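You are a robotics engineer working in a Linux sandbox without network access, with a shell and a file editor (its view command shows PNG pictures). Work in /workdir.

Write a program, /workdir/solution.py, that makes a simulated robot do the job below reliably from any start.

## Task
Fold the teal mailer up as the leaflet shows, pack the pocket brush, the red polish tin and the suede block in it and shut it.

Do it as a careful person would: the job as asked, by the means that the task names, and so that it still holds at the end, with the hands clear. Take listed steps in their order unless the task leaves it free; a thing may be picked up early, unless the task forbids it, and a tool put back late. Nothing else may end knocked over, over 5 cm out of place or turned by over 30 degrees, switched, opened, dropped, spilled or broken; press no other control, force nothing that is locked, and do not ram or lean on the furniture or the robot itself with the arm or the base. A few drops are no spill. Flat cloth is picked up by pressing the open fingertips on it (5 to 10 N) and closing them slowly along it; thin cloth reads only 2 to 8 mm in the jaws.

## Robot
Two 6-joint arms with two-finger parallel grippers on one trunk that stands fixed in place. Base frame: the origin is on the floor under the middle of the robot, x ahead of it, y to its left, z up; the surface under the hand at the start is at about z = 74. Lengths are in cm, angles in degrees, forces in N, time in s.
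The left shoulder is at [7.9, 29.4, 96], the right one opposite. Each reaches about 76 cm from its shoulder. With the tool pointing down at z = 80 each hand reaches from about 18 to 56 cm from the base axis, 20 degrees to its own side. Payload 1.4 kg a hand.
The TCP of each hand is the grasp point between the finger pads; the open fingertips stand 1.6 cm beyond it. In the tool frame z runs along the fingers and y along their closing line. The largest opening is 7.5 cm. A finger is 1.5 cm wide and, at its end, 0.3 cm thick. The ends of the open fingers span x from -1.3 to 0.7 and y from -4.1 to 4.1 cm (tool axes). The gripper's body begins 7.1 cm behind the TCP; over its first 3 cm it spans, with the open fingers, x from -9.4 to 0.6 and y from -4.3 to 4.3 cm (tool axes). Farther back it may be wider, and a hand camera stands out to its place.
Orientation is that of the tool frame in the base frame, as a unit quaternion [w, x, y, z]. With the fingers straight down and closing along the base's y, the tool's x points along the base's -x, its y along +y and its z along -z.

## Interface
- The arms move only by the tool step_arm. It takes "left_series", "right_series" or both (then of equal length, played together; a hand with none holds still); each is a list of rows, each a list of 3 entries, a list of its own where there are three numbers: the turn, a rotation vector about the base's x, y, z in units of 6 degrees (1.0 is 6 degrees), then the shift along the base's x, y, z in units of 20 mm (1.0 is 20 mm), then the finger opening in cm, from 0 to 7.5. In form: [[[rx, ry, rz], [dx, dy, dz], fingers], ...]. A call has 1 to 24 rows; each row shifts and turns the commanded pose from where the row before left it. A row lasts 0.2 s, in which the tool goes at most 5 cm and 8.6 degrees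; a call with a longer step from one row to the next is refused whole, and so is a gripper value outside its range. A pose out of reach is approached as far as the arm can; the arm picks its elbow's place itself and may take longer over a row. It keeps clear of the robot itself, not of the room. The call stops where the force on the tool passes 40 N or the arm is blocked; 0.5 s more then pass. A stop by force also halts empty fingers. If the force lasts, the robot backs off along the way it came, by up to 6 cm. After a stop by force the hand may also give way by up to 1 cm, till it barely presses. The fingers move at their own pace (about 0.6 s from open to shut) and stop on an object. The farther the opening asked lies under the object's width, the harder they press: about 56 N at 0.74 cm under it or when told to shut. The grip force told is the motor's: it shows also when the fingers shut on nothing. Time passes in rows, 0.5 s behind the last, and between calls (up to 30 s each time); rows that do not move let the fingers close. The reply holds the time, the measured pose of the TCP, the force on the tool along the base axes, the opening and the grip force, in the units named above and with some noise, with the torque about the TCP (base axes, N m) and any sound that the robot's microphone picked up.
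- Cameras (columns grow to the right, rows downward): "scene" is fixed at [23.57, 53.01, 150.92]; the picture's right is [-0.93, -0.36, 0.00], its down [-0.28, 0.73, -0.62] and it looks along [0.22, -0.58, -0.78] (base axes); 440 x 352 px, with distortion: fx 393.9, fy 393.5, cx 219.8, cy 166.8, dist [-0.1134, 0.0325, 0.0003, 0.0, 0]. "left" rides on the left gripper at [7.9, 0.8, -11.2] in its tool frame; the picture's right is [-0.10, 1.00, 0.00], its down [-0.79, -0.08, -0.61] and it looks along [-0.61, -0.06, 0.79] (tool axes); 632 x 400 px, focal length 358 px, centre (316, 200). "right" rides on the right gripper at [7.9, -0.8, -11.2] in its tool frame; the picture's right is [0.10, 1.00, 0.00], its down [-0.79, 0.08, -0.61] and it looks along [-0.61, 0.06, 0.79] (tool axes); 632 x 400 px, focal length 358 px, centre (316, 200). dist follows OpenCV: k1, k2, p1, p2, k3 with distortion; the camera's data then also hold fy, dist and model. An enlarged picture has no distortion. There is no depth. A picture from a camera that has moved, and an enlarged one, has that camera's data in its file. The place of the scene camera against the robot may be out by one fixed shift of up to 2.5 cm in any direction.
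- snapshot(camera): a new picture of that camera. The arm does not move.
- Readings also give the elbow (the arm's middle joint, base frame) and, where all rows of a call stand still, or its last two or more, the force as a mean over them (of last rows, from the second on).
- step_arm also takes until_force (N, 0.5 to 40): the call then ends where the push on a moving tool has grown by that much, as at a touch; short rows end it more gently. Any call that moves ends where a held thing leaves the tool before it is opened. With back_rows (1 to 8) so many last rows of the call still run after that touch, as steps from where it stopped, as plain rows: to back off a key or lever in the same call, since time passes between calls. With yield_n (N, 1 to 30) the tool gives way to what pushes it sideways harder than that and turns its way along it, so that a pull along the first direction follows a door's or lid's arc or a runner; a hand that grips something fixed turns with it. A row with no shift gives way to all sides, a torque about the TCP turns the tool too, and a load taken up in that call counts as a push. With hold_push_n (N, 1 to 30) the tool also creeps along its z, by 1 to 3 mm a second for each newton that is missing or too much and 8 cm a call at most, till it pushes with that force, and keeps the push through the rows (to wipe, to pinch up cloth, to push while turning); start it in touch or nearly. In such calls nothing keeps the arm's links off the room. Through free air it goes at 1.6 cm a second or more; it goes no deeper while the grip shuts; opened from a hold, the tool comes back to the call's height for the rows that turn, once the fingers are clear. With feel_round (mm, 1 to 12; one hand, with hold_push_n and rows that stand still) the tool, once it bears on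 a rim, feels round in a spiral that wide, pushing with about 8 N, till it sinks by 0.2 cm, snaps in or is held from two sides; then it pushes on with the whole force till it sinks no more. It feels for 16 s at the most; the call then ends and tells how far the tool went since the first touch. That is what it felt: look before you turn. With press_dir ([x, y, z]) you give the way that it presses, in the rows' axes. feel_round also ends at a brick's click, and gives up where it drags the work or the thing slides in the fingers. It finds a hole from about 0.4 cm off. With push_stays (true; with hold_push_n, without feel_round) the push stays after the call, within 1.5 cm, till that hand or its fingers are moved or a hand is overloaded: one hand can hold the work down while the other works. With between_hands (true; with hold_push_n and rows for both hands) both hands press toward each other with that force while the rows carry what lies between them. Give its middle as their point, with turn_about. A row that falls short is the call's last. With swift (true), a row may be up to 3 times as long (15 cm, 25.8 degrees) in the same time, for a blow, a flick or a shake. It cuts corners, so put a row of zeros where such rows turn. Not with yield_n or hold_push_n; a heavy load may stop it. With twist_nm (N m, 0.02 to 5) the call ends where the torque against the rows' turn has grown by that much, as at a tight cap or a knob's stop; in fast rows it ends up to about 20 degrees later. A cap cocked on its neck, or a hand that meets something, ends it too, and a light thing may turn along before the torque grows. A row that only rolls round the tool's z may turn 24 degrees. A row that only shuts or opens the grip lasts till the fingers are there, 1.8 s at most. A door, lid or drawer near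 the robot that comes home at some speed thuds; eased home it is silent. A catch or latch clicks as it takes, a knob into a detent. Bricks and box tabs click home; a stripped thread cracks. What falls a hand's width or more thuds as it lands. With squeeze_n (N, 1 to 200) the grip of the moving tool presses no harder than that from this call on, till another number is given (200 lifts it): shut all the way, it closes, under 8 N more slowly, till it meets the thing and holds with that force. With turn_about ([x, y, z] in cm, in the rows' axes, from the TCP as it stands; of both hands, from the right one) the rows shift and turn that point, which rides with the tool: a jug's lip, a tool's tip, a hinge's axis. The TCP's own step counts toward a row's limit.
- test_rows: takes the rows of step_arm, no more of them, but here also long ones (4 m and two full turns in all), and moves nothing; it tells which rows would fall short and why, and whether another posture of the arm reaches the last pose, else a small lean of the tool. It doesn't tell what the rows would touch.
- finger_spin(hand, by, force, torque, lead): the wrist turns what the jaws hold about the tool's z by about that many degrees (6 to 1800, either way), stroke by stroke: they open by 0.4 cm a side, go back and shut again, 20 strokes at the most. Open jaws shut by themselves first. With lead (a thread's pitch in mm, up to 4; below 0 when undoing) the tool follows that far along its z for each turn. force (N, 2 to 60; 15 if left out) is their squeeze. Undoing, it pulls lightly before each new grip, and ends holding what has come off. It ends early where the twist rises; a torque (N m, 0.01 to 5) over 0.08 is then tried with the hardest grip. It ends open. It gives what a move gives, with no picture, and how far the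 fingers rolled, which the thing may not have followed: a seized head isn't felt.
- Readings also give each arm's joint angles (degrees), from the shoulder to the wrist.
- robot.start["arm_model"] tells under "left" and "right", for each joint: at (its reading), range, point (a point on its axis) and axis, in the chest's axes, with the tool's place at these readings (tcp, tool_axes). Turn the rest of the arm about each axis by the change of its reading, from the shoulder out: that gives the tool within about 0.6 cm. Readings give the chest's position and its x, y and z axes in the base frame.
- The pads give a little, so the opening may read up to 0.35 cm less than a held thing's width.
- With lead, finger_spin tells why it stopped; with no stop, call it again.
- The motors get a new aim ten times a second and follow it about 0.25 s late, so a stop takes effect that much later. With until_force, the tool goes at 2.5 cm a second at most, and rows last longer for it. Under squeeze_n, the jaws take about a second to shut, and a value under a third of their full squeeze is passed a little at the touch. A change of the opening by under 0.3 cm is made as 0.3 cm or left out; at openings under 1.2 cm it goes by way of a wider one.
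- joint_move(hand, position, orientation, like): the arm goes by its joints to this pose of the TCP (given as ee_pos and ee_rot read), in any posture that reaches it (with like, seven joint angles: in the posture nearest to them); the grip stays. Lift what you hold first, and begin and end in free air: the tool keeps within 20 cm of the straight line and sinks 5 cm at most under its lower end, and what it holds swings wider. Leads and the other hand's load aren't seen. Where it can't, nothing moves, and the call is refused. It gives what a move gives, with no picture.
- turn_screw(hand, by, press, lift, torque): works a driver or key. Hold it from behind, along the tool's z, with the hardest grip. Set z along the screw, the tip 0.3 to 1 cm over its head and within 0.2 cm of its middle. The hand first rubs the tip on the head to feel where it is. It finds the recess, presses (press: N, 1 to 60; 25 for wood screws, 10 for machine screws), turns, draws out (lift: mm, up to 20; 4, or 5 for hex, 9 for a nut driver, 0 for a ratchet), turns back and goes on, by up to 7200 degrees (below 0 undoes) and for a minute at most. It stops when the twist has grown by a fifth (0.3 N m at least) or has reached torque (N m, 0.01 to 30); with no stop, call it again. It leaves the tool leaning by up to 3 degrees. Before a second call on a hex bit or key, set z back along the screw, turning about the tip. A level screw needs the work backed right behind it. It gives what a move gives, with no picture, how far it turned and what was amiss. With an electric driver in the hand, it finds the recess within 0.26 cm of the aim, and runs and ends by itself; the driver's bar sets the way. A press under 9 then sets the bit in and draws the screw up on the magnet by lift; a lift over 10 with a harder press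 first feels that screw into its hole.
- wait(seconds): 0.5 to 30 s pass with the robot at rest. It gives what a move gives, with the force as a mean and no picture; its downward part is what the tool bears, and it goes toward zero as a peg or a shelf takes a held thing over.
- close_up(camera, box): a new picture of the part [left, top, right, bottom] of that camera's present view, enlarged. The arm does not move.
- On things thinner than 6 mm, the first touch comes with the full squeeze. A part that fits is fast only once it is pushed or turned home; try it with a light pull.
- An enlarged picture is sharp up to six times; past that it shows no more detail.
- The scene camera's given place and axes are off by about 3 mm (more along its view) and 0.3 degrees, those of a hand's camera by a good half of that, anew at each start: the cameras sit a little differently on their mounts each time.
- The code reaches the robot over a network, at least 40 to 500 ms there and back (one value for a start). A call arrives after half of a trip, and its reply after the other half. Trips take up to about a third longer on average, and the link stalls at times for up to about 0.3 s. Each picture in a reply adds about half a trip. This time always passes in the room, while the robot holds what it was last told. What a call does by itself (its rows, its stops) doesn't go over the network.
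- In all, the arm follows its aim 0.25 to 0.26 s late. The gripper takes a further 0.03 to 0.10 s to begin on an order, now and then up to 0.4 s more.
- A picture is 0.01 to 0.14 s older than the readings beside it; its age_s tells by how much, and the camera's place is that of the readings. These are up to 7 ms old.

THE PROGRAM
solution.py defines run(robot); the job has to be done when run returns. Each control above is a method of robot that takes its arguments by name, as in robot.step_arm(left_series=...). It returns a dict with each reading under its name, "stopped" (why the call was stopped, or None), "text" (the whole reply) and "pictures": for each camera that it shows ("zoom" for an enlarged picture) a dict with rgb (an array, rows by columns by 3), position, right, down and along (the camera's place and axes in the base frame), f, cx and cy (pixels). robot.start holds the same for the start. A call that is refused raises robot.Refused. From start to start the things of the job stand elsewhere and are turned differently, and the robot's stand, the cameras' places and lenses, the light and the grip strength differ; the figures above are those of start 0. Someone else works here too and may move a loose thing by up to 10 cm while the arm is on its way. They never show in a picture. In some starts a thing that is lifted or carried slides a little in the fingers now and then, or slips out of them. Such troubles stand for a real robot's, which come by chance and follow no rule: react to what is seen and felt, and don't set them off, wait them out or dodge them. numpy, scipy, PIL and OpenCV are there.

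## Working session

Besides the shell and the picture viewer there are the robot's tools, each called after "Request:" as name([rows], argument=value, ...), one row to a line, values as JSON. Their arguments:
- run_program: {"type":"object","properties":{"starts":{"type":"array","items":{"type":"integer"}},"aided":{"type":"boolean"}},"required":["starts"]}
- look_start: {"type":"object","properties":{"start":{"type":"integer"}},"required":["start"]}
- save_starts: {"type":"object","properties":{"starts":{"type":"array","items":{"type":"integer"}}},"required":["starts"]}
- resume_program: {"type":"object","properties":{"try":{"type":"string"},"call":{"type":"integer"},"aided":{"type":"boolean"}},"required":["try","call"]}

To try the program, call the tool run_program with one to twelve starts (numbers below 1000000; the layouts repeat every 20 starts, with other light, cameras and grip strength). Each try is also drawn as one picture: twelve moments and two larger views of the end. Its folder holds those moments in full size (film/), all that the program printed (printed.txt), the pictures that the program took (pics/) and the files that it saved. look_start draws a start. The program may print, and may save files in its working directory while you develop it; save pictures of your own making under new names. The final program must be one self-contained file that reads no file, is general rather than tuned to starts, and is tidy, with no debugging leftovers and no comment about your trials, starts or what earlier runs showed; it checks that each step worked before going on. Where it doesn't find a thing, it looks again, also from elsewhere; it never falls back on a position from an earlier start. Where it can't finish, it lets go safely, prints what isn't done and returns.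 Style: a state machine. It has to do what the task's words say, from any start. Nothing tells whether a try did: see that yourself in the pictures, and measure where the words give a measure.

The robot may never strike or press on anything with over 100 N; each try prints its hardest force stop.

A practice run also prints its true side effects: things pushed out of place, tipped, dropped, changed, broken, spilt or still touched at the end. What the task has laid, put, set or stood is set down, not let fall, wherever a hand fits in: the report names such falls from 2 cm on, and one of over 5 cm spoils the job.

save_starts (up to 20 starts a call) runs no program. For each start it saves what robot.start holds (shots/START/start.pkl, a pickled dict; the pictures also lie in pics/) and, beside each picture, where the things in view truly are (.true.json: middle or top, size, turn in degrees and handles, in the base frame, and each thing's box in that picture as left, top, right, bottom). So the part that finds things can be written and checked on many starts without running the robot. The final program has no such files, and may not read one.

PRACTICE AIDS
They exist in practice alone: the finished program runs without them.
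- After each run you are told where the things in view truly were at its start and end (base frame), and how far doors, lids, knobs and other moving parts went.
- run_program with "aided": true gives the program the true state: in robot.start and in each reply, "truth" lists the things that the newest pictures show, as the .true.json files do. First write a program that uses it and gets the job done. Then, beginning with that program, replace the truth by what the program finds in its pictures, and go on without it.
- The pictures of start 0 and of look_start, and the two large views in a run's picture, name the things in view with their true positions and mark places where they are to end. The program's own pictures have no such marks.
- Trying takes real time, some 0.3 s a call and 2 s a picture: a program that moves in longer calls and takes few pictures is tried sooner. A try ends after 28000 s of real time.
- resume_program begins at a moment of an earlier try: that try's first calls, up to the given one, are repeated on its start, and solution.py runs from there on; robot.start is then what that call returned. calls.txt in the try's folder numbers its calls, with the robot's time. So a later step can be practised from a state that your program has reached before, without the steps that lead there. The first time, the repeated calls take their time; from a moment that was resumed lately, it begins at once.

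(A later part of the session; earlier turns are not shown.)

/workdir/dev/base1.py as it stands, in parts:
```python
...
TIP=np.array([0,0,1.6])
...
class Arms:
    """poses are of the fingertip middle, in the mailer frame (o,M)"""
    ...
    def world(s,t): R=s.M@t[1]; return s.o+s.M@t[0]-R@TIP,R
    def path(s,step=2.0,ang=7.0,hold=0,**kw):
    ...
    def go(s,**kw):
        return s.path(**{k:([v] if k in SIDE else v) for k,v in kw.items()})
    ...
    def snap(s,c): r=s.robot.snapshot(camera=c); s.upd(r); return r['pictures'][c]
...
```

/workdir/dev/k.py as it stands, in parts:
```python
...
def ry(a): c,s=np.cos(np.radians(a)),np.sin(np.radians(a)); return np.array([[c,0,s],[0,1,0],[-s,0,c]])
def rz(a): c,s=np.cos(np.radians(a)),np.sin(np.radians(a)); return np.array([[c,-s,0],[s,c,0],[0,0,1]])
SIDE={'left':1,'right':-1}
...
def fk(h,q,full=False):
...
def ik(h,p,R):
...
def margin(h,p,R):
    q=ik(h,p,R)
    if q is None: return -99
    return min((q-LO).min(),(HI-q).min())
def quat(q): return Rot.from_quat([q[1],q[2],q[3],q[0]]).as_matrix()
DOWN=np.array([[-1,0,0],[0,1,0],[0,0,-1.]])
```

View /workdir/view/a.png

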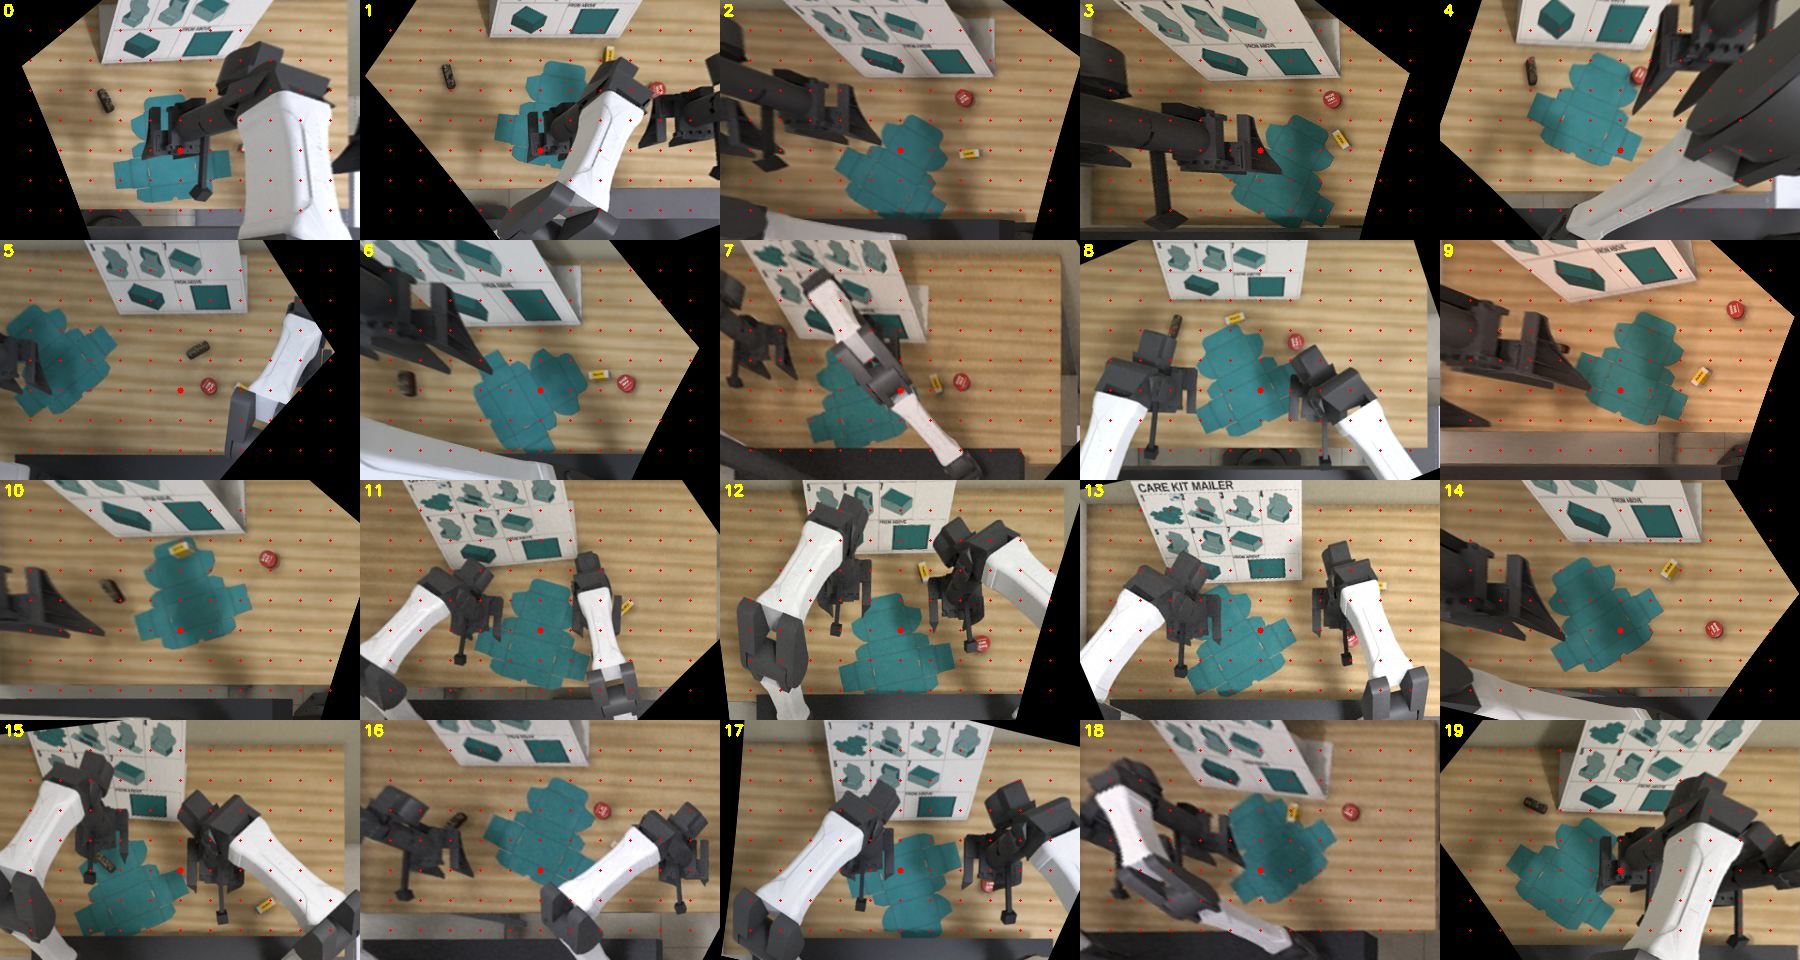

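```bash
cd /workdir
cat > dev/reach.py <<'EOF'
import sys; sys.path.insert(0,'dev')
from k import *
def sd(a): return np.sin(np.radians(a))
def cd(a): return np.cos(np.radians(a))
def tool(z,x):
    z=np.array(z,float);z/=np.linalg.norm(z);x=np.array(x,float);x-=z*(x@z);x/=np.linalg.norm(x)
    return np.c_[x,np.cross(z,x),z]
np.set_printoptions(precision=0,suppress=True)
if __name__=='__main__':
  for x in (21,26,31):
    for y in (0,-5):
      for sx in (1,-1):
        R=tool([sd(45),0,-cd(45)],[0,sx,0]); p=np.array([x,y,74.5])-1.6*R[:,2]
        print(x,y,sx,ik('right',p,R),round(margin('right',p,R)),p-R@[4.4,0,16.64])
EOF
python3 dev/reach.py
```

```text
21 0 1 [ 85.  32. 141.   2. 135. 173.] -55 [ 8. -4. 87.]
21 0 -1 [ 87.  42. 117.  17. 135.  -5.] 43 [ 8.  4. 87.]
21 -5 1 [ 84.  28. 153.  -7. 135. 172.] -54 [ 8. -9. 87.]
21 -5 -1 [ 86.  36. 131.   9. 135.  -6.] 43 [ 8. -1. 87.]
26 0 1 [ 74.  32. 142.  -9. 133. 159.] -41 [13. -4. 87.]
26 0 -1 [ 78.  42. 118.   9. 134. -16.] 44 [13.  4. 87.]
26 -5 1 [ 71.  29. 154. -21. 132. 154.] -36 [13. -9. 87.]
26 -5 -1 [ 76.  36. 132.  -1. 133. -19.] 43 [13. -1. 87.]
31 0 1 [ 65.  34. 140. -17. 130. 146.] -28 [18. -4. 87.]
31 0 -1 [ 71.  43. 117.   2. 132. -26.] 46 [18.  4. 87.]
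31 -5 1 [ 60.  31. 151. -29. 128. 140.] -22 [18. -9. 87.]
31 -5 -1 [ 68.  37. 130.  -8. 131. -30.] 45 [18. -1. 87.]
```

```bash
cd /workdir
cat > dev/e4.py <<'EOF'
def run(robot):
    A=Arms(robot); rng=np.random.default_rng(1); D=[]
    park={h:(A.M.T@([30,45*s,100]-A.o),A.M.T@DOWN) for h,s in SIDE.items()}
    for h,s in SIDE.items():
        A.go(**park,step=4)
        n=0
        while n<22:
            z=rz(rng.uniform(-100,10)*s)@ry(-rng.uniform(-5,50))@[0,0,-1]
            R=tool(z,rz(rng.uniform(-110,50)*s)@[-1,0,0])
            c=np.array([rng.uniform(-3,10),rng.uniform(-8,8),0]); hgt=rng.uniform(7,16)
            view=R@[-.35,0,.94]
            if view[2]>-.55: continue
            p=c-view*hgt/-view[2]
            P,W=A.world((p,R))
            if margin(h,P,W)<10 or (P+W@[9,0,-12])[0]<21 or (P+W@[9,0,-12])[2]<80 or (P+W@[-4.4,0,-17])[0]<23 or (P+W@[-4.4,0,-17])[0]>55 or P[0]>52: continue
            q0=ik(h,*A.world(A.cmd[h])); q1=ik(h,P,W); wp=[]
            for t in np.linspace(0,1,7)[1:]:
                a,b=fk(h,q0+(q1-q0)*t); wp.append((A.M.T@(a+b@TIP-A.o),A.M.T@b))
            if min(w[0][2] for w in wp)<6: continue
            A.path(**{h:wp},step=3.5,hold=1); n+=1
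            D.append((h,A.world(A.cmd[h]),{k:v for k,v in A.r.items() if k!='text'},A.snap(h)))
            for k in range(3):
                A.go(**{h:(A.cmd[h][0]+rng.uniform(-1,1,3)*.8,Rot.from_rotvec(rng.uniform(-2,2,3),degrees=True).as_matrix()@A.cmd[h][1])},step=.5)
                D.append((h,A.world(A.cmd[h]),{k:v for k,v in A.r.items() if k!='text'},None))
        A.go(**{h:(A.cmd[h][0]+[0,0,8],)})
    pickle.dump((A.T,D),open('cal.pkl','wb'))
EOF
cat dev/k.py dev/base1.py dev/e4.py > solution.py
```

```text
(no output)
```

Request:
run_program(starts=[0,9,14], aided=true)

```text
start 0: the program ran to its end; ended at 291 s after 226 calls; force stops 0; side effects: none; picture: runs/012_start0/film.png
truly, at the start (base frame, cm): teal mailer middle [34.1, 3.6, 74.1], turned -84.0 degrees; pocket brush middle [56.4, 25.4, 75.0], turned -64.0 degrees; teal mailer inside top [34.5, 3.7, 74.2], turned -84.0 degrees; red polish tin middle [49.7, -10.9, 74.9], turned -119.0 degrees; suede block middle [40.3, -20.6, 74.9], turned -17.0 degrees; teal mailer left inner wall middle [32.4, 19.8, 74.1], turned to -0.0 degrees (shut 90.0, open 0.0); teal mailer left wall top middle [32.7, 17.1, 74.1], turned to -0.0 degrees (shut 90.0, open 0.0); teal mailer left outer wall middle [33.0, 14.3, 74.1], turned to -0.0 degrees (shut 90.0, open 0.0); teal mailer left back ear middle [40.3, 14.3, 74.1], turned to 0.0 degrees (shut 90.0, open 0.0); teal mailer left front ear middle [25.8, 12.7, 74.1], turned to -0.0 degrees (shut 90.0, open 0.0); teal mailer left lid wing middle [48.0, 14.3, 74.1], turned to 0.0 degrees (shut 90.0, open 0.0); teal mailer back wall middle [41.5, 4.4, 74.1], turned to -0.0 degrees (shut 90.0, open 0.0); teal mailer front wall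 middle [26.7, 2.9, 74.1], turned to 0.0 degrees (shut 90.0, open 0.0); teal mailer right inner wall middle [35.8, -12.6, 74.1], turned to -0.0 degrees (shut 90.0, open 0.0); teal mailer right wall top middle [35.5, -9.8, 74.1], turned to -0.0 degrees (shut 90.0, open 0.0); teal mailer right front ear middle [27.9, -7.0, 74.1], turned to -0.0 degrees (shut 90.0, open 0.0)
truly, at the end (base frame, cm): teal mailer middle [34.1, 3.6, 74.1], turned -84.0 degrees; pocket brush middle [56.4, 25.4, 75.0], turned -64.0 degrees; teal mailer inside top [34.5, 3.7, 74.2], turned -84.0 degrees; red polish tin middle [49.7, -10.9, 74.9], turned -119.0 degrees; teal mailer right outer wall middle [35.2, -7.0, 74.1], turned to -0.0 degrees (shut 90.0, open 0.0); teal mailer front wall middle [26.7, 2.9, 74.1], turned to 0.0 degrees (shut 90.0, open 0.0); teal mailer right front ear middle [27.9, -7.0, 74.1], turned to -0.0 degrees (shut 90.0, open 0.0); teal mailer right wall top middle [35.5, -9.8, 74.1], turned to -0.0 degrees (shut 90.0, open 0.0); teal mailer right back ear middle [42.4, -5.5, 74.1], turned to 0.0 degrees (shut 90.0, open 0.0); teal mailer back wall middle [41.5, 4.4, 74.1], turned to -0.0 degrees (shut 90.0, open 0.0); teal mailer right inner wall middle [35.8, -12.6, 74.1], turned to -0.0 degrees (shut 90.0, open 0.0); teal mailer left outer wall middle [33.0, 14.3, 74.1], turned to -0.0 degrees (shut 90.0, open 0.0); teal mailer left front ear middle [25.8, 12.7, 74.1], turned to -0.0 degrees (shut 90.0, open 0.0); teal mailer right lid wing middle [49.9, -3.9, 74.1], turned to 0.0 degrees (shut 90.0, open 0.0); teal mailer lid middle [48.8, 5.2, 74.1], turned to -0.0 degrees (shut 90.0, open 0.0); teal mailer left back ear middle [40.3, 14.3, 74.1], turned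 to 0.0 degrees (shut 90.0, open 0.0)
truly, parts that move: teal mailer left inner wall turns from 90 (shut) to 0 (open) degrees: -0 at the start, -0 to -0 on the way, -0 at the end; teal mailer left wall top turns from 90 (shut) to 0 (open) degrees: -0 at the start, -0 to -0 on the way, -0 at the end; teal mailer left outer wall turns from 90 (shut) to 0 (open) degrees: -0 at the start, -0 to -0 on the way, -0 at the end; teal mailer left back ear turns from 90 (shut) to 0 (open) degrees: 0 at the start, 0 to 0 on the way, 0 at the end; teal mailer left front ear turns from 90 (shut) to 0 (open) degrees: -0 at the start, -0 to -0 on the way, -0 at the end; teal mailer left lid wing turns from 90 (shut) to 0 (open) degrees: 0 at the start, 0 to 0 on the way, 0 at the end; teal mailer back wall turns from 90 (shut) to 0 (open) degrees: -0 at the start, -0 to -0 on the way, -0 at the end; teal mailer front wall turns from 90 (shut) to 0 (open) degrees: 0 at the start, 0 to 0 on the way, 0 at the end

start 9: the program ran to its end; ended at 341 s after 224 calls; force stops 0; side effects: none; picture: runs/012_start9/film.png
truly, at the start (base frame, cm): teal mailer middle [41.1, -4.5, 74.1], turned -112.0 degrees; pocket brush middle [53.4, 19.4, 75.0], turned -10.0 degrees; teal mailer inside top [41.5, -4.6, 74.2], turned -112.0 degrees; red polish tin middle [65.1, -39.6, 74.9], turned 12.0 degrees; suede block middle [43.8, -28.6, 74.9], turned 52.0 degrees; teal mailer front wall middle [34.3, -1.7, 74.1], turned to 0.0 degrees (shut 90.0, open 0.0); teal mailer right inner wall middle [34.9, -19.5, 74.1], turned to -0.0 degrees (shut 90.0, open 0.0); teal mailer left front ear middle [38.2, 7.5, 74.1], turned to -0.0 degrees (shut 90.0, open 0.0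); teal mailer right wall top middle [36.0, -17.0, 74.1], turned to -0.0 degrees (shut 90.0, open 0.0); teal mailer right outer wall middle [37.0, -14.4, 74.1], turned to -0.0 degrees (shut 90.0, open 0.0); teal mailer right front ear middle [30.6, -10.9, 74.1], turned to -0.0 degrees (shut 90.0, open 0.0); teal mailer right back ear middle [44.1, -16.4, 74.1], turned to 0.0 degrees (shut 90.0, open 0.0); teal mailer left outer wall middle [45.2, 5.4, 74.1], turned to -0.0 degrees (shut 90.0, open 0.0); teal mailer left wall top middle [46.3, 8.0, 74.1], turned to -0.0 degrees (shut 90.0, open 0.0); teal mailer right lid wing middle [51.4, -18.6, 74.1], turned to 0.0 degrees (shut 90.0, open 0.0); teal mailer left inner wall middle [47.3, 10.6, 74.1], turned to -0.0 degrees (shut 90.0, open 0.0)
truly, at the end (base frame, cm): teal mailer middle [41.1, -4.5, 74.1], turned -112.0 degrees; pocket brush middle [53.4, 19.4, 75.0], turned -10.0 degrees; teal mailer inside top [41.5, -4.6, 74.2], turned -112.0 degrees; red polish tin middle [65.1, -39.6, 74.9], turned 12.0 degrees; suede block middle [43.8, -28.6, 74.9], turned 52.0 degrees; teal mailer right inner wall middle [34.9, -19.5, 74.1], turned to -0.0 degrees (shut 90.0, open 0.0); teal mailer right wall top middle [36.0, -17.0, 74.1], turned to -0.0 degrees (shut 90.0, open 0.0); teal mailer right outer wall middle [37.0, -14.4, 74.1], turned to -0.0 degrees (shut 90.0, open 0.0); teal mailer right front ear middle [30.6, -10.9, 74.1], turned to -0.0 degrees (shut 90.0, open 0.0); teal mailer right back ear middle [44.1, -16.4, 74.1], turned to 0.0 degrees (shut 90.0, open 0.0); teal mailer front wall middle [34.3, -1.7, 74.1], turned to 0.0 degrees (shut 90.0, open 0.0); teal mailer right lid wing middle [51.4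, -18.6, 74.1], turned to 0.0 degrees (shut 90.0, open 0.0); teal mailer back wall middle [48.0, -7.3, 74.1], turned to -0.0 degrees (shut 90.0, open 0.0); teal mailer lid middle [54.8, -10.1, 74.1], turned to -0.0 degrees (shut 90.0, open 0.0); teal mailer left front ear middle [38.2, 7.5, 74.1], turned to -0.0 degrees (shut 90.0, open 0.0); teal mailer left outer wall middle [45.2, 5.4, 74.1], turned to -0.0 degrees (shut 90.0, open 0.0)
truly, parts that move: teal mailer front wall turns from 90 (shut) to 0 (open) degrees: 0 at the start, 0 to 0 on the way, 0 at the end; teal mailer right inner wall turns from 90 (shut) to 0 (open) degrees: -0 at the start, -0 to -0 on the way, -0 at the end; teal mailer left front ear turns from 90 (shut) to 0 (open) degrees: -0 at the start, -0 to -0 on the way, -0 at the end; teal mailer right wall top turns from 90 (shut) to 0 (open) degrees: -0 at the start, -0 to -0 on the way, -0 at the end; teal mailer right outer wall turns from 90 (shut) to 0 (open) degrees: -0 at the start, -0 to -0 on the way, -0 at the end; teal mailer right front ear turns from 90 (shut) to 0 (open) degrees: -0 at the start, -0 to -0 on the way, -0 at the end; teal mailer right back ear turns from 90 (shut) to 0 (open) degrees: 0 at the start, 0 to 0 on the way, 0 at the end; teal mailer left outer wall turns from 90 (shut) to 0 (open) degrees: -0 at the start, -0 to -0 on the way, -0 at the end

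start 14: the program ran to its end; ended at 322 s after 226 calls; force stops 0; side effects: none; picture: runs/012_start14/film.png
truly, at the start (base frame, cm): teal mailer middle [39.6, 2.9, 74.1], turned -59.0 degrees; pocket brush middle [49.5, 29.1, 75.0], turned -73.0 degrees; teal mailer inside top [39.9, 3.1, 74.2], turned -59.0 degrees; red polish tin middle [39.0, -32.2, 74.9], turned -148.0 degrees; suede block middle [58.1, -18.2, 74.9], turned -126.0 degrees; teal mailer left outer wall middle [34.0, 12.1, 74.1], turned to -0.0 degrees (shut 90.0, open 0.0); teal mailer left wall top middle [32.5, 14.5, 74.1], turned to -0.0 degrees (shut 90.0, open 0.0); teal mailer left front ear middle [28.2, 7.6, 74.1], turned to -0.0 degrees (shut 90.0, open 0.0); teal mailer left inner wall middle [31.1, 16.8, 74.1], turned to -0.0 degrees (shut 90.0, open 0.0); teal mailer left back ear middle [40.6, 15.2, 74.1], turned to 0.0 degrees (shut 90.0, open 0.0); teal mailer front wall middle [33.2, -0.9, 74.1], turned to 0.0 degrees (shut 90.0, open 0.0); teal mailer back wall middle [45.9, 6.8, 74.1], turned to -0.0 degrees (shut 90.0, open 0.0); teal mailer left lid wing middle [47.6, 18.5, 74.1], turned to 0.0 degrees (shut 90.0, open 0.0); teal mailer lid middle [52.2, 10.6, 74.1], turned to -0.0 degrees (shut 90.0, open 0.0); teal mailer right front ear middle [38.5, -9.3, 74.1], turned to -0.0 degrees (shut 90.0, open 0.0); teal mailer right outer wall middle [45.1, -6.2, 74.1], turned to -0.0 degrees (shut 90.0, open 0.0)
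truly, at the end (base frame, cm): teal mailer middle [39.6, 2.9, 74.1], turned -59.0 degrees; pocket brush middle [49.5, 29.1, 75.0], turned -73.0 degrees; teal mailer inside top [39.9, 3.1, 74.2], turned -59.0 degrees; red polish tin middle [39.0, -32.2, 74.9], turned -148.0 degrees; suede block middle [58.1, -18.2, 74.9], turned -126.0 degrees; teal mailer back wall middle [45.9, 6.8, 74.1], turned to -0.0 degrees (shut 90.0, open 0.0); teal mailer front wall middle [33.2, -0.9, 74.1], turned to 0.0 degrees (shut 90.0, open 0.0); teal mailer left outer wall middle [34.0, 12.1, 74.1], turned to -0.0 degrees (shut 90.0, open 0.0); teal mailer right outer wall middle [45.1, -6.2, 74.1], turned to -0.0 degrees (shut 90.0, open 0.0); teal mailer left back ear middle [40.6, 15.2, 74.1], turned to 0.0 degrees (shut 90.0, open 0.0); teal mailer right back ear middle [50.9, -1.8, 74.1], turned to 0.0 degrees (shut 90.0, open 0.0); teal mailer left front ear middle [28.2, 7.6, 74.1], turned to -0.0 degrees (shut 90.0, open 0.0); teal mailer right front ear middle [38.5, -9.3, 74.1], turned to -0.0 degrees (shut 90.0, open 0.0); teal mailer left wall top middle [32.5, 14.5, 74.1], turned to -0.0 degrees (shut 90.0, open 0.0); teal mailer right wall top middle [46.6, -8.6, 74.1], turned to -0.0 degrees (shut 90.0, open 0.0); teal mailer lid middle [52.2, 10.6, 74.1], turned to -0.0 degrees (shut 90.0, open 0.0)
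truly, parts that move: teal mailer left outer wall turns from 90 (shut) to 0 (open) degrees: -0 at the start, -0 to -0 on the way, -0 at the end; teal mailer left wall top turns from 90 (shut) to 0 (open) degrees: -0 at the start, -0 to -0 on the way, -0 at the end; teal mailer left front ear turns from 90 (shut) to 0 (open) degrees: -0 at the start, -0 to -0 on the way, -0 at the end; teal mailer left inner wall turns from 90 (shut) to 0 (open) degrees: -0 at the start, -0 to -0 on the way, -0 at the end; teal mailer left back ear turns from 90 (shut) to 0 (open) degrees: 0 at the start, 0 to 0 on the way, 0 at the end; teal mailer front wall turns from 90 (shut) to 0 (open) degrees: 0 at the start, 0 to 0 on the way, 0 at the end; teal mailer back wall turns from 90 (shut) to 0 (open) degrees: -0 at the start, -0 to -0 on the way, -0 at the end; teal mailer left lid wing turns from 90 (shut) to 0 (open) degrees: 0 at the start, 0 to 0 on the way, 0 at the end
```

```bash
cd /workdir; for r in $(ls -d runs/* | tail -3); do echo $r; cat $r/log.txt | cut -c1-200; ls -la $r/cal.pkl; done
```

```text
runs/012_start0
-rw-r--r-- 1 agent agent 34154088 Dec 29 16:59 runs/012_start0/cal.pkl
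runs/012_start14
-rw-r--r-- 1 agent agent 34155395 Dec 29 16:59 runs/012_start14/cal.pkl
runs/012_start9
LIMIT right [ 6.8 -1.1 12.8] [26.4 66.7 23.2 89.9 88.1 10.3]
-rw-r--r-- 1 agent agent 34153862 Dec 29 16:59 runs/012_start9/cal.pkl
```

```bash
cd /workdir; cat > dev/fric.py <<'EOF'
import sys,pickle; sys.path.insert(0,'dev')
from k import *
np.set_printoptions(precision=2,suppress=True,linewidth=150)
for s in (0,9,14):
    T,D=pickle.load(open(f'runs/012_start{s}/cal.pkl','rb'))
    for h in SIDE:
        E=[(ik(h,*c),ik(h,r[h+'_ee_pos'],quat(r[h+'_ee_rot']))) for hh,c,r,p in D if hh==h]
        C=np.array([e[0] for e in E]);Q=np.array([e[1] for e in E])
        e=(C-Q)[1:]; dq=np.diff(Q,axis=0); o=[]
        for j in range(6):
            up=e[dq[:,j]>.4,j]; dn=e[dq[:,j]<-.4,j]
            o.append('%.2f(%.2f)/%.2f(%.2f)'%(up.mean(),up.std(),dn.mean(),dn.std()))
        print(s,h[0],' '.join(o))
EOF
python3 dev/fric.py
```

```text
0 l 0.34(0.12)/-0.20(0.19) 0.87(0.20)/-0.67(0.24) 0.26(0.37)/-0.74(0.32) 0.35(0.24)/-0.47(0.35) 0.40(0.15)/-0.59(0.15) 0.55(0.21)/-0.33(0.18)
0 r 0.37(0.16)/-0.20(0.13) 0.50(0.28)/-1.11(0.41) 0.69(0.48)/-0.19(0.48) 0.25(0.31)/-0.44(0.31) 0.41(0.16)/-0.49(0.18) 0.47(0.18)/-0.52(0.19)
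9 l 0.26(0.08)/-0.25(0.08) 0.73(0.39)/-0.91(0.41) 0.42(0.52)/-0.44(0.71) 0.28(0.48)/-0.46(0.39) 0.51(0.18)/-0.38(0.19) 0.23(0.18)/-0.54(0.19)
9 r 0.18(0.13)/-0.28(0.14) 0.74(0.42)/-1.05(0.29) 0.71(0.35)/-0.49(0.71) 0.52(0.74)/-0.14(2.37) 0.24(0.20)/-0.45(0.18) 0.31(0.22)/-0.56(0.21)
14 l 0.17(0.12)/-0.38(0.16) 0.71(0.20)/-0.89(0.21) 0.42(0.25)/-0.76(0.32) 0.54(0.28)/-0.42(0.31) 0.45(0.13)/-0.38(0.20) 0.36(0.16)/-0.60(0.17)
14 r 0.26(0.13)/-0.34(0.12) 0.68(0.26)/-1.13(0.24) 0.53(0.33)/-0.53(0.42) 0.34(0.33)/-0.50(0.30) 0.49(0.13)/-0.51(0.20) 0.32(0.19)/-0.39(0.16)
```

```bash
cd /workdir
cat > dev/model.py <<'EOF'
import cv2
TABLE = 74.0
CARD = 0.16


def mirrored(points):
    return points + [(a, -b) for a, b in points[::-1]]


def build_panels():
    """name -> (parent, point on the hinge, hinge axis, outline), all on the flat blank."""
    notch = [(-10.01 + 1.05 * np.cos(t), 1.05 * np.sin(t)) for t in np.radians([15, 45, 70, 90])]
    corner = [(22.0 + 2.1 * np.sin(t), 4.72 + 2.1 * np.cos(t)) for t in np.radians([0, 22, 45, 68, 90])]
    ear = [(5.1, 7.84), (5.1, 11.85), (5.5, 12.22), (8.3, 12.22), (9.75, 9.75), (9.85, 7.84)]
    wing = [(10.25, 7.25), (10.3, 7.8), (10.55, 8.5), (11.37, 9.6), (12.68, 10.69), (14.15, 11.62),
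            (17.45, 11.62), (18.95, 7.25)]
    panels = {
        'base': (None, None, None, mirrored([(-4.85, 8.08), (4.85, 8.08)])),
        'front': ('base', (-4.85, 0), (0, 1), mirrored(notch + [(-10.01, 7.84), (-4.85, 7.84)])),
        'back': ('base', (4.85, 0), (0, -1), mirrored([(4.85, 7.84), (10.04, 7.84)])),
        'lid': ('back', (10.04, 0), (0, -1), mirrored([(10.04, 7.25), (19.43, 7.25)])),
        'tuck': ('lid', (19.43, 0), (0, -1), mirrored([(19.43, 6.82)] + corner)),
    }
    for side, s in SIDE.items():
        for name, parent, b, outline in (
                ('outer', 'base', 8.08, [(-4.9, 8.08), (-4.9, 13.28), (4.9, 13.28), (4.9, 8.08)]),
                ('top', side + ' outer', 13.28, [(-4.62, 13.28), (-4.6, 13.77), (4.6, 13.77), (4.62, 13.28)]),
                ('inner', side + ' top', 13.77, [(-4.6, 13.77), (-4.32, 18.76), (4.32, 18.76), (4.6, 13.77)]),
                ('front ear', 'front', 7.84, [(-a, b) for a, b in ear]),
                ('back ear', 'back', 7.84, ear),
                ('wing', 'lid', 7.25, wing)):
            panels[f'{side} {name}'] = (parent, (0, s * b), (s, 0), [(a, s * b) for a, b in outline])
    return panels


PANELS = build_panels()
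CREASES = [name for name in PANELS if name != 'base']


def turn(vector):
    """Rotation matrix of a rotation vector in degrees."""
    return cv2.Rodrigues(np.radians(np.asarray(vector, float)))[0]


def panel_frames(folds):
    """name -> (R, t) that carry a point of the flat blank to its folded place in the mailer's frame."""
    frames = {'base': (np.eye(3), np.array([0, 0, CARD / 2]))}
    for name in CREASES:
        parent, pivot, axis, _ = PANELS[name]
        R, t = frames[parent]
        pivot = np.array([*pivot, 0.0])
        own = turn(np.array([*axis, 0.0]) * folds.get(name, 0.0))
        frames[name] = (R @ own, t + R @ (pivot - own @ pivot))
    return frames


def edge_samples(spacing=0.45):
    """Points along every panel's outline: (panel index, place, outward direction) on the flat blank."""
    index, place, outward = [], [], []
    for i, (_, _, _, outline) in enumerate(PANELS.values()):
        poly = np.array(outline, float)
        following = np.roll(poly, -1, axis=0)
        sense = np.sign(np.sum(poly[:, 0] * following[:, 1] - poly[:, 1] * following[:, 0]))
        for p, q in zip(poly, following):
            length = np.linalg.norm(q - p)
            count = int(round(length / spacing))
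            for k in range(count):
                index.append(i)
                place.append([*(p + (q - p) * (k + 0.5) / count), 0])
                outward.append([sense * (q - p)[1] / length, -sense * (q - p)[0] / length, 0])
    return np.array(index), np.array(place), np.array(outward)


EDGE_PANEL, EDGE_PLACE, EDGE_OUT = edge_samples()
EOF
cat > dev/cal1.py <<'EOF'
import sys,pickle
exec(open('dev/k.py').read()); exec(open('dev/model.py').read())
from scipy.ndimage import map_coordinates
np.set_printoptions(precision=2,suppress=True,linewidth=150)
def fitcam(c,o,yaw,dbg=None):
    """true camera pose from flat blank at (o,yaw)"""
    rgb=cv2.GaussianBlur(c['rgb'].astype(np.float32),(0,0),.7); r,g,b=rgb.transpose(2,0,1)
    teal=(g-r)/(g+r+12); lin=g-r; wood=(r-b)/(r+b+12)
    M=rz(yaw); P=(EDGE_PLACE+[0,0,CARD])@M.T+[*o,TABLE]; O=EDGE_OUT@M.T
    # outline only
    polys=[np.array(v[3],np.float32) for v in PANELS.values()]
    keep=np.array([all(cv2.pointPolygonTest(pl,tuple((p+.3*n)[:2].astype(float)),False)<0 for pl in polys) for p,n in zip(EDGE_PLACE,EDGE_OUT)])
    P,O=P[keep],O[keep]; Tn=np.cross([0,0,1],O)
    C0=np.c_[c['right'],c['down'],c['along']]; p0=c['position']; piv=p0+C0@[0,-1.5,15]
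    def cam(x): R=turn(x[3:]); return piv+R@(p0-piv)+x[:3],R@C0
    def pr(x,P):
        p,C=cam(x); d=(P-p)@C; return d[:,:2]/np.maximum(d[:,2:],1e-3)*c['f']+[c['cx']-.5,c['cy']-.5]
    x=np.zeros(6); H,W=teal.shape
    for L,sc in ((40,12),(30,6),(20,3),(10,1.5),(5,.7),(4,.5),(3,.4)):
        u=pr(x,P); t=pr(x,P+.05*Tn)-u; n=np.c_[t[:,1],-t[:,0]]; n/=np.linalg.norm(n,axis=1,keepdims=True)+1e-9
        n*=np.sign(((pr(x,P+.05*O)-u)*n).sum(1))[:,None]
        S=np.arange(-L-4,L+4.1,.5); X=u[:,None]+S[None,:,None]*n[:,None]
        sm=lambda im: map_coordinates(im,[X[...,1],X[...,0]],order=1,cval=np.nan)
        T,Li,Wd=sm(teal),sm(lin),sm(wood)
        gr=Li[:,7:-9]-Li[:,9:-7]; ok=(T[:,2:-14]>.13)&(Wd[:,16:]>.12)&(T[:,14:-2]<.08)
        sc_=np.where(ok,gr,-1)/(1+(S[8:-8]/L)**2); k=np.nan_to_num(sc_,nan=-1).argmax(1); i=np.arange(len(k)); good=(sc_[i,k]>1)&(k>0)&(k<gr.shape[1]-1)
        k=np.clip(k,1,gr.shape[1]-2); a,b_,d=gr[i,k-1],gr[i,k],gr[i,k+1]
        off=S[8:-8][k]+.5*np.clip(.5*(a-d)/(a-2*b_+d-1e-9),-1,1); good&=np.isfinite(off)
        Pg,ng,tg=P[good],n[good],(u+off[:,None]*n)[good]
        if good.sum()<20: return None
        for it in range(6):
            f=lambda x:((pr(x,Pg)-tg)*ng).sum(1)
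            e=f(x); J=np.array([(f(x+1e-3*v)-e)/1e-3 for v in np.eye(6)]).T
            w=1/(1+(e/sc)**2)/sc**2/4; Pm=np.diag(1/np.array([1,1,1,4,4,4.])**2)
            Hs=J.T@(J*w[:,None])+Pm
            x=x-np.linalg.solve(Hs,J.T@(w*e)+Pm@x)
    if dbg is not None:
        im=c['rgb'].copy()
        for q in pr(x,P): cv2.circle(im,tuple(np.int32(np.clip(q,-999,999)+.5)),1,(255,0,0),-1)
        for q in tg: cv2.circle(im,tuple(np.int32(q+.5)),1,(255,255,0),-1)
        dbg.append(im)
    return x,cam(x),Hs,(np.abs(e)<1).sum(),np.median(np.abs(e))
if __name__=='__main__':
  out={}
  for s in (0,9,14):
    T,D=pickle.load(open(f'runs/012_start{s}/cal.pkl','rb'))
    m=T['teal mailer']; d=np.array(T['teal mailer left inner wall']['handles'][0])-T['teal mailer right inner wall']['handles'][0]; yaw=np.degrees(np.arctan2(-d[0],d[1]))
    dbg=[]; out[s]=[]
    for h,c,r,p in D:
        if p is None: continue
        f=fitcam(p,m['centre'][:2],yaw,dbg)
        if f is None: print('none'); continue
        q=ik(h,r[h+'_ee_pos'],quat(r[h+'_ee_rot']))
        if s==0 and len(out[s])%3==0: print(s,h[0],q.round(0),f[0],f[3],round(f[4],2),np.sqrt(np.diag(np.linalg.inv(f[2]))))
        out[s].append((h,q,ik(h,*c),{k:v for k,v in p.items() if k!='rgb'},f))
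    if s==0: cv2.imwrite('view/a.png',cv2.resize(np.vstack([np.hstack(dbg[i:i+3]) for i in (0,30)]),None,fx=.8,fy=.8)[...,::-1])
  pickle.dump(out,open('dev/calfit.pkl','wb'))
EOF
time python3 dev/cal1.py
```

```text
0 l [35. 30. 83. 67. 90. 31.] [-0.11 -0.04 -0.05  1.58 -1.89  1.79] 174 0.13 [0.02 0.07 0.03 0.16 0.07 0.07]
0 l [55. 25. 94. 58. 97. -8.] [-0.06  0.18  0.05  0.89 -2.47  1.86] 167 0.14 [0.02 0.05 0.04 0.1  0.1  0.07]
0 l [ 31.  16. 109.  50.  84.  17.] [-0.1   0.09  0.02  1.72 -1.59  1.87] 196 0.13 [0.02 0.04 0.03 0.1  0.06 0.06]
0 l [ 30.  35.  94.  42.  78. -18.] [-0.32  0.2  -0.06  2.   -1.14  1.77] 172 0.16 [0.02 0.02 0.02 0.07 0.05 0.06]
0 l [28. 33. 83. 66. 90. 56.] [-0.06 -0.29 -0.12  2.04 -1.98  1.31] 164 0.2 [0.03 0.05 0.02 0.14 0.09 0.07]
0 l [ 30.  22. 110.  37.  77. -51.] [-0.19  0.37  0.07  2.   -1.23  1.88] 186 0.15 [0.02 0.02 0.01 0.05 0.05 0.05]
0 l [ 50.  35.  75.  70.  90. -41.] [ 0.1   0.22  0.13  1.47 -2.33  1.74] 142 0.18 [0.09 0.06 0.06 0.2  0.24 0.12]
0 l [ 41.  22. 102.  47.  85.  90.] [ 0.16 -0.21 -0.13  1.63 -1.82  2.06] 187 0.15 [0.03 0.04 0.02 0.1  0.08 0.05]
0 r [52. 48. 62. 63. 94. 64.] [ 0.98 -1.32 -0.76 -2.38  0.71  0.51] 143 0.15 [0.02 0.06 0.03 0.14 0.07 0.1 ]
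0 r [46. 31. 84. 64. 89. 13.] [ 0.83 -0.68 -0.52 -1.71  0.74  0.48] 172 0.11 [0.03 0.04 0.03 0.11 0.07 0.06]
0 r [ 52.   9. 122.  21.  89. -50.] [ 0.4  -0.58 -0.87 -2.22  0.75  0.45] 160 0.12 [0.05 0.04 0.07 0.16 0.1  0.09]
0 r [ 51.  24.  91.  55.  97. -31.] [ 0.55 -0.6  -0.65 -1.96  1.01  0.43] 197 0.14 [0.03 0.03 0.03 0.08 0.09 0.05]
0 r [ 46.  10. 110.  40.  82. -36.] [ 0.45 -0.55 -0.72 -2.03  0.85  0.38] 172 0.12 [0.05 0.04 0.05 0.11 0.1  0.08]
0 r [ 20.  21. 109.  48.  61. -39.] [ 0.25  0.05 -0.29 -0.81  1.31  0.58] 214 0.12 [0.02 0.02 0.02 0.05 0.06 0.04]
0 r [ 42.  27.  91.  62.  89. -16.] [ 0.49 -0.37 -0.43 -1.56  1.29  0.68] 165 0.15 [0.04 0.02 0.03 0.09 0.14 0.05]
real	0m10.976s
user	0m10.820s
sys	0m0.216s
```

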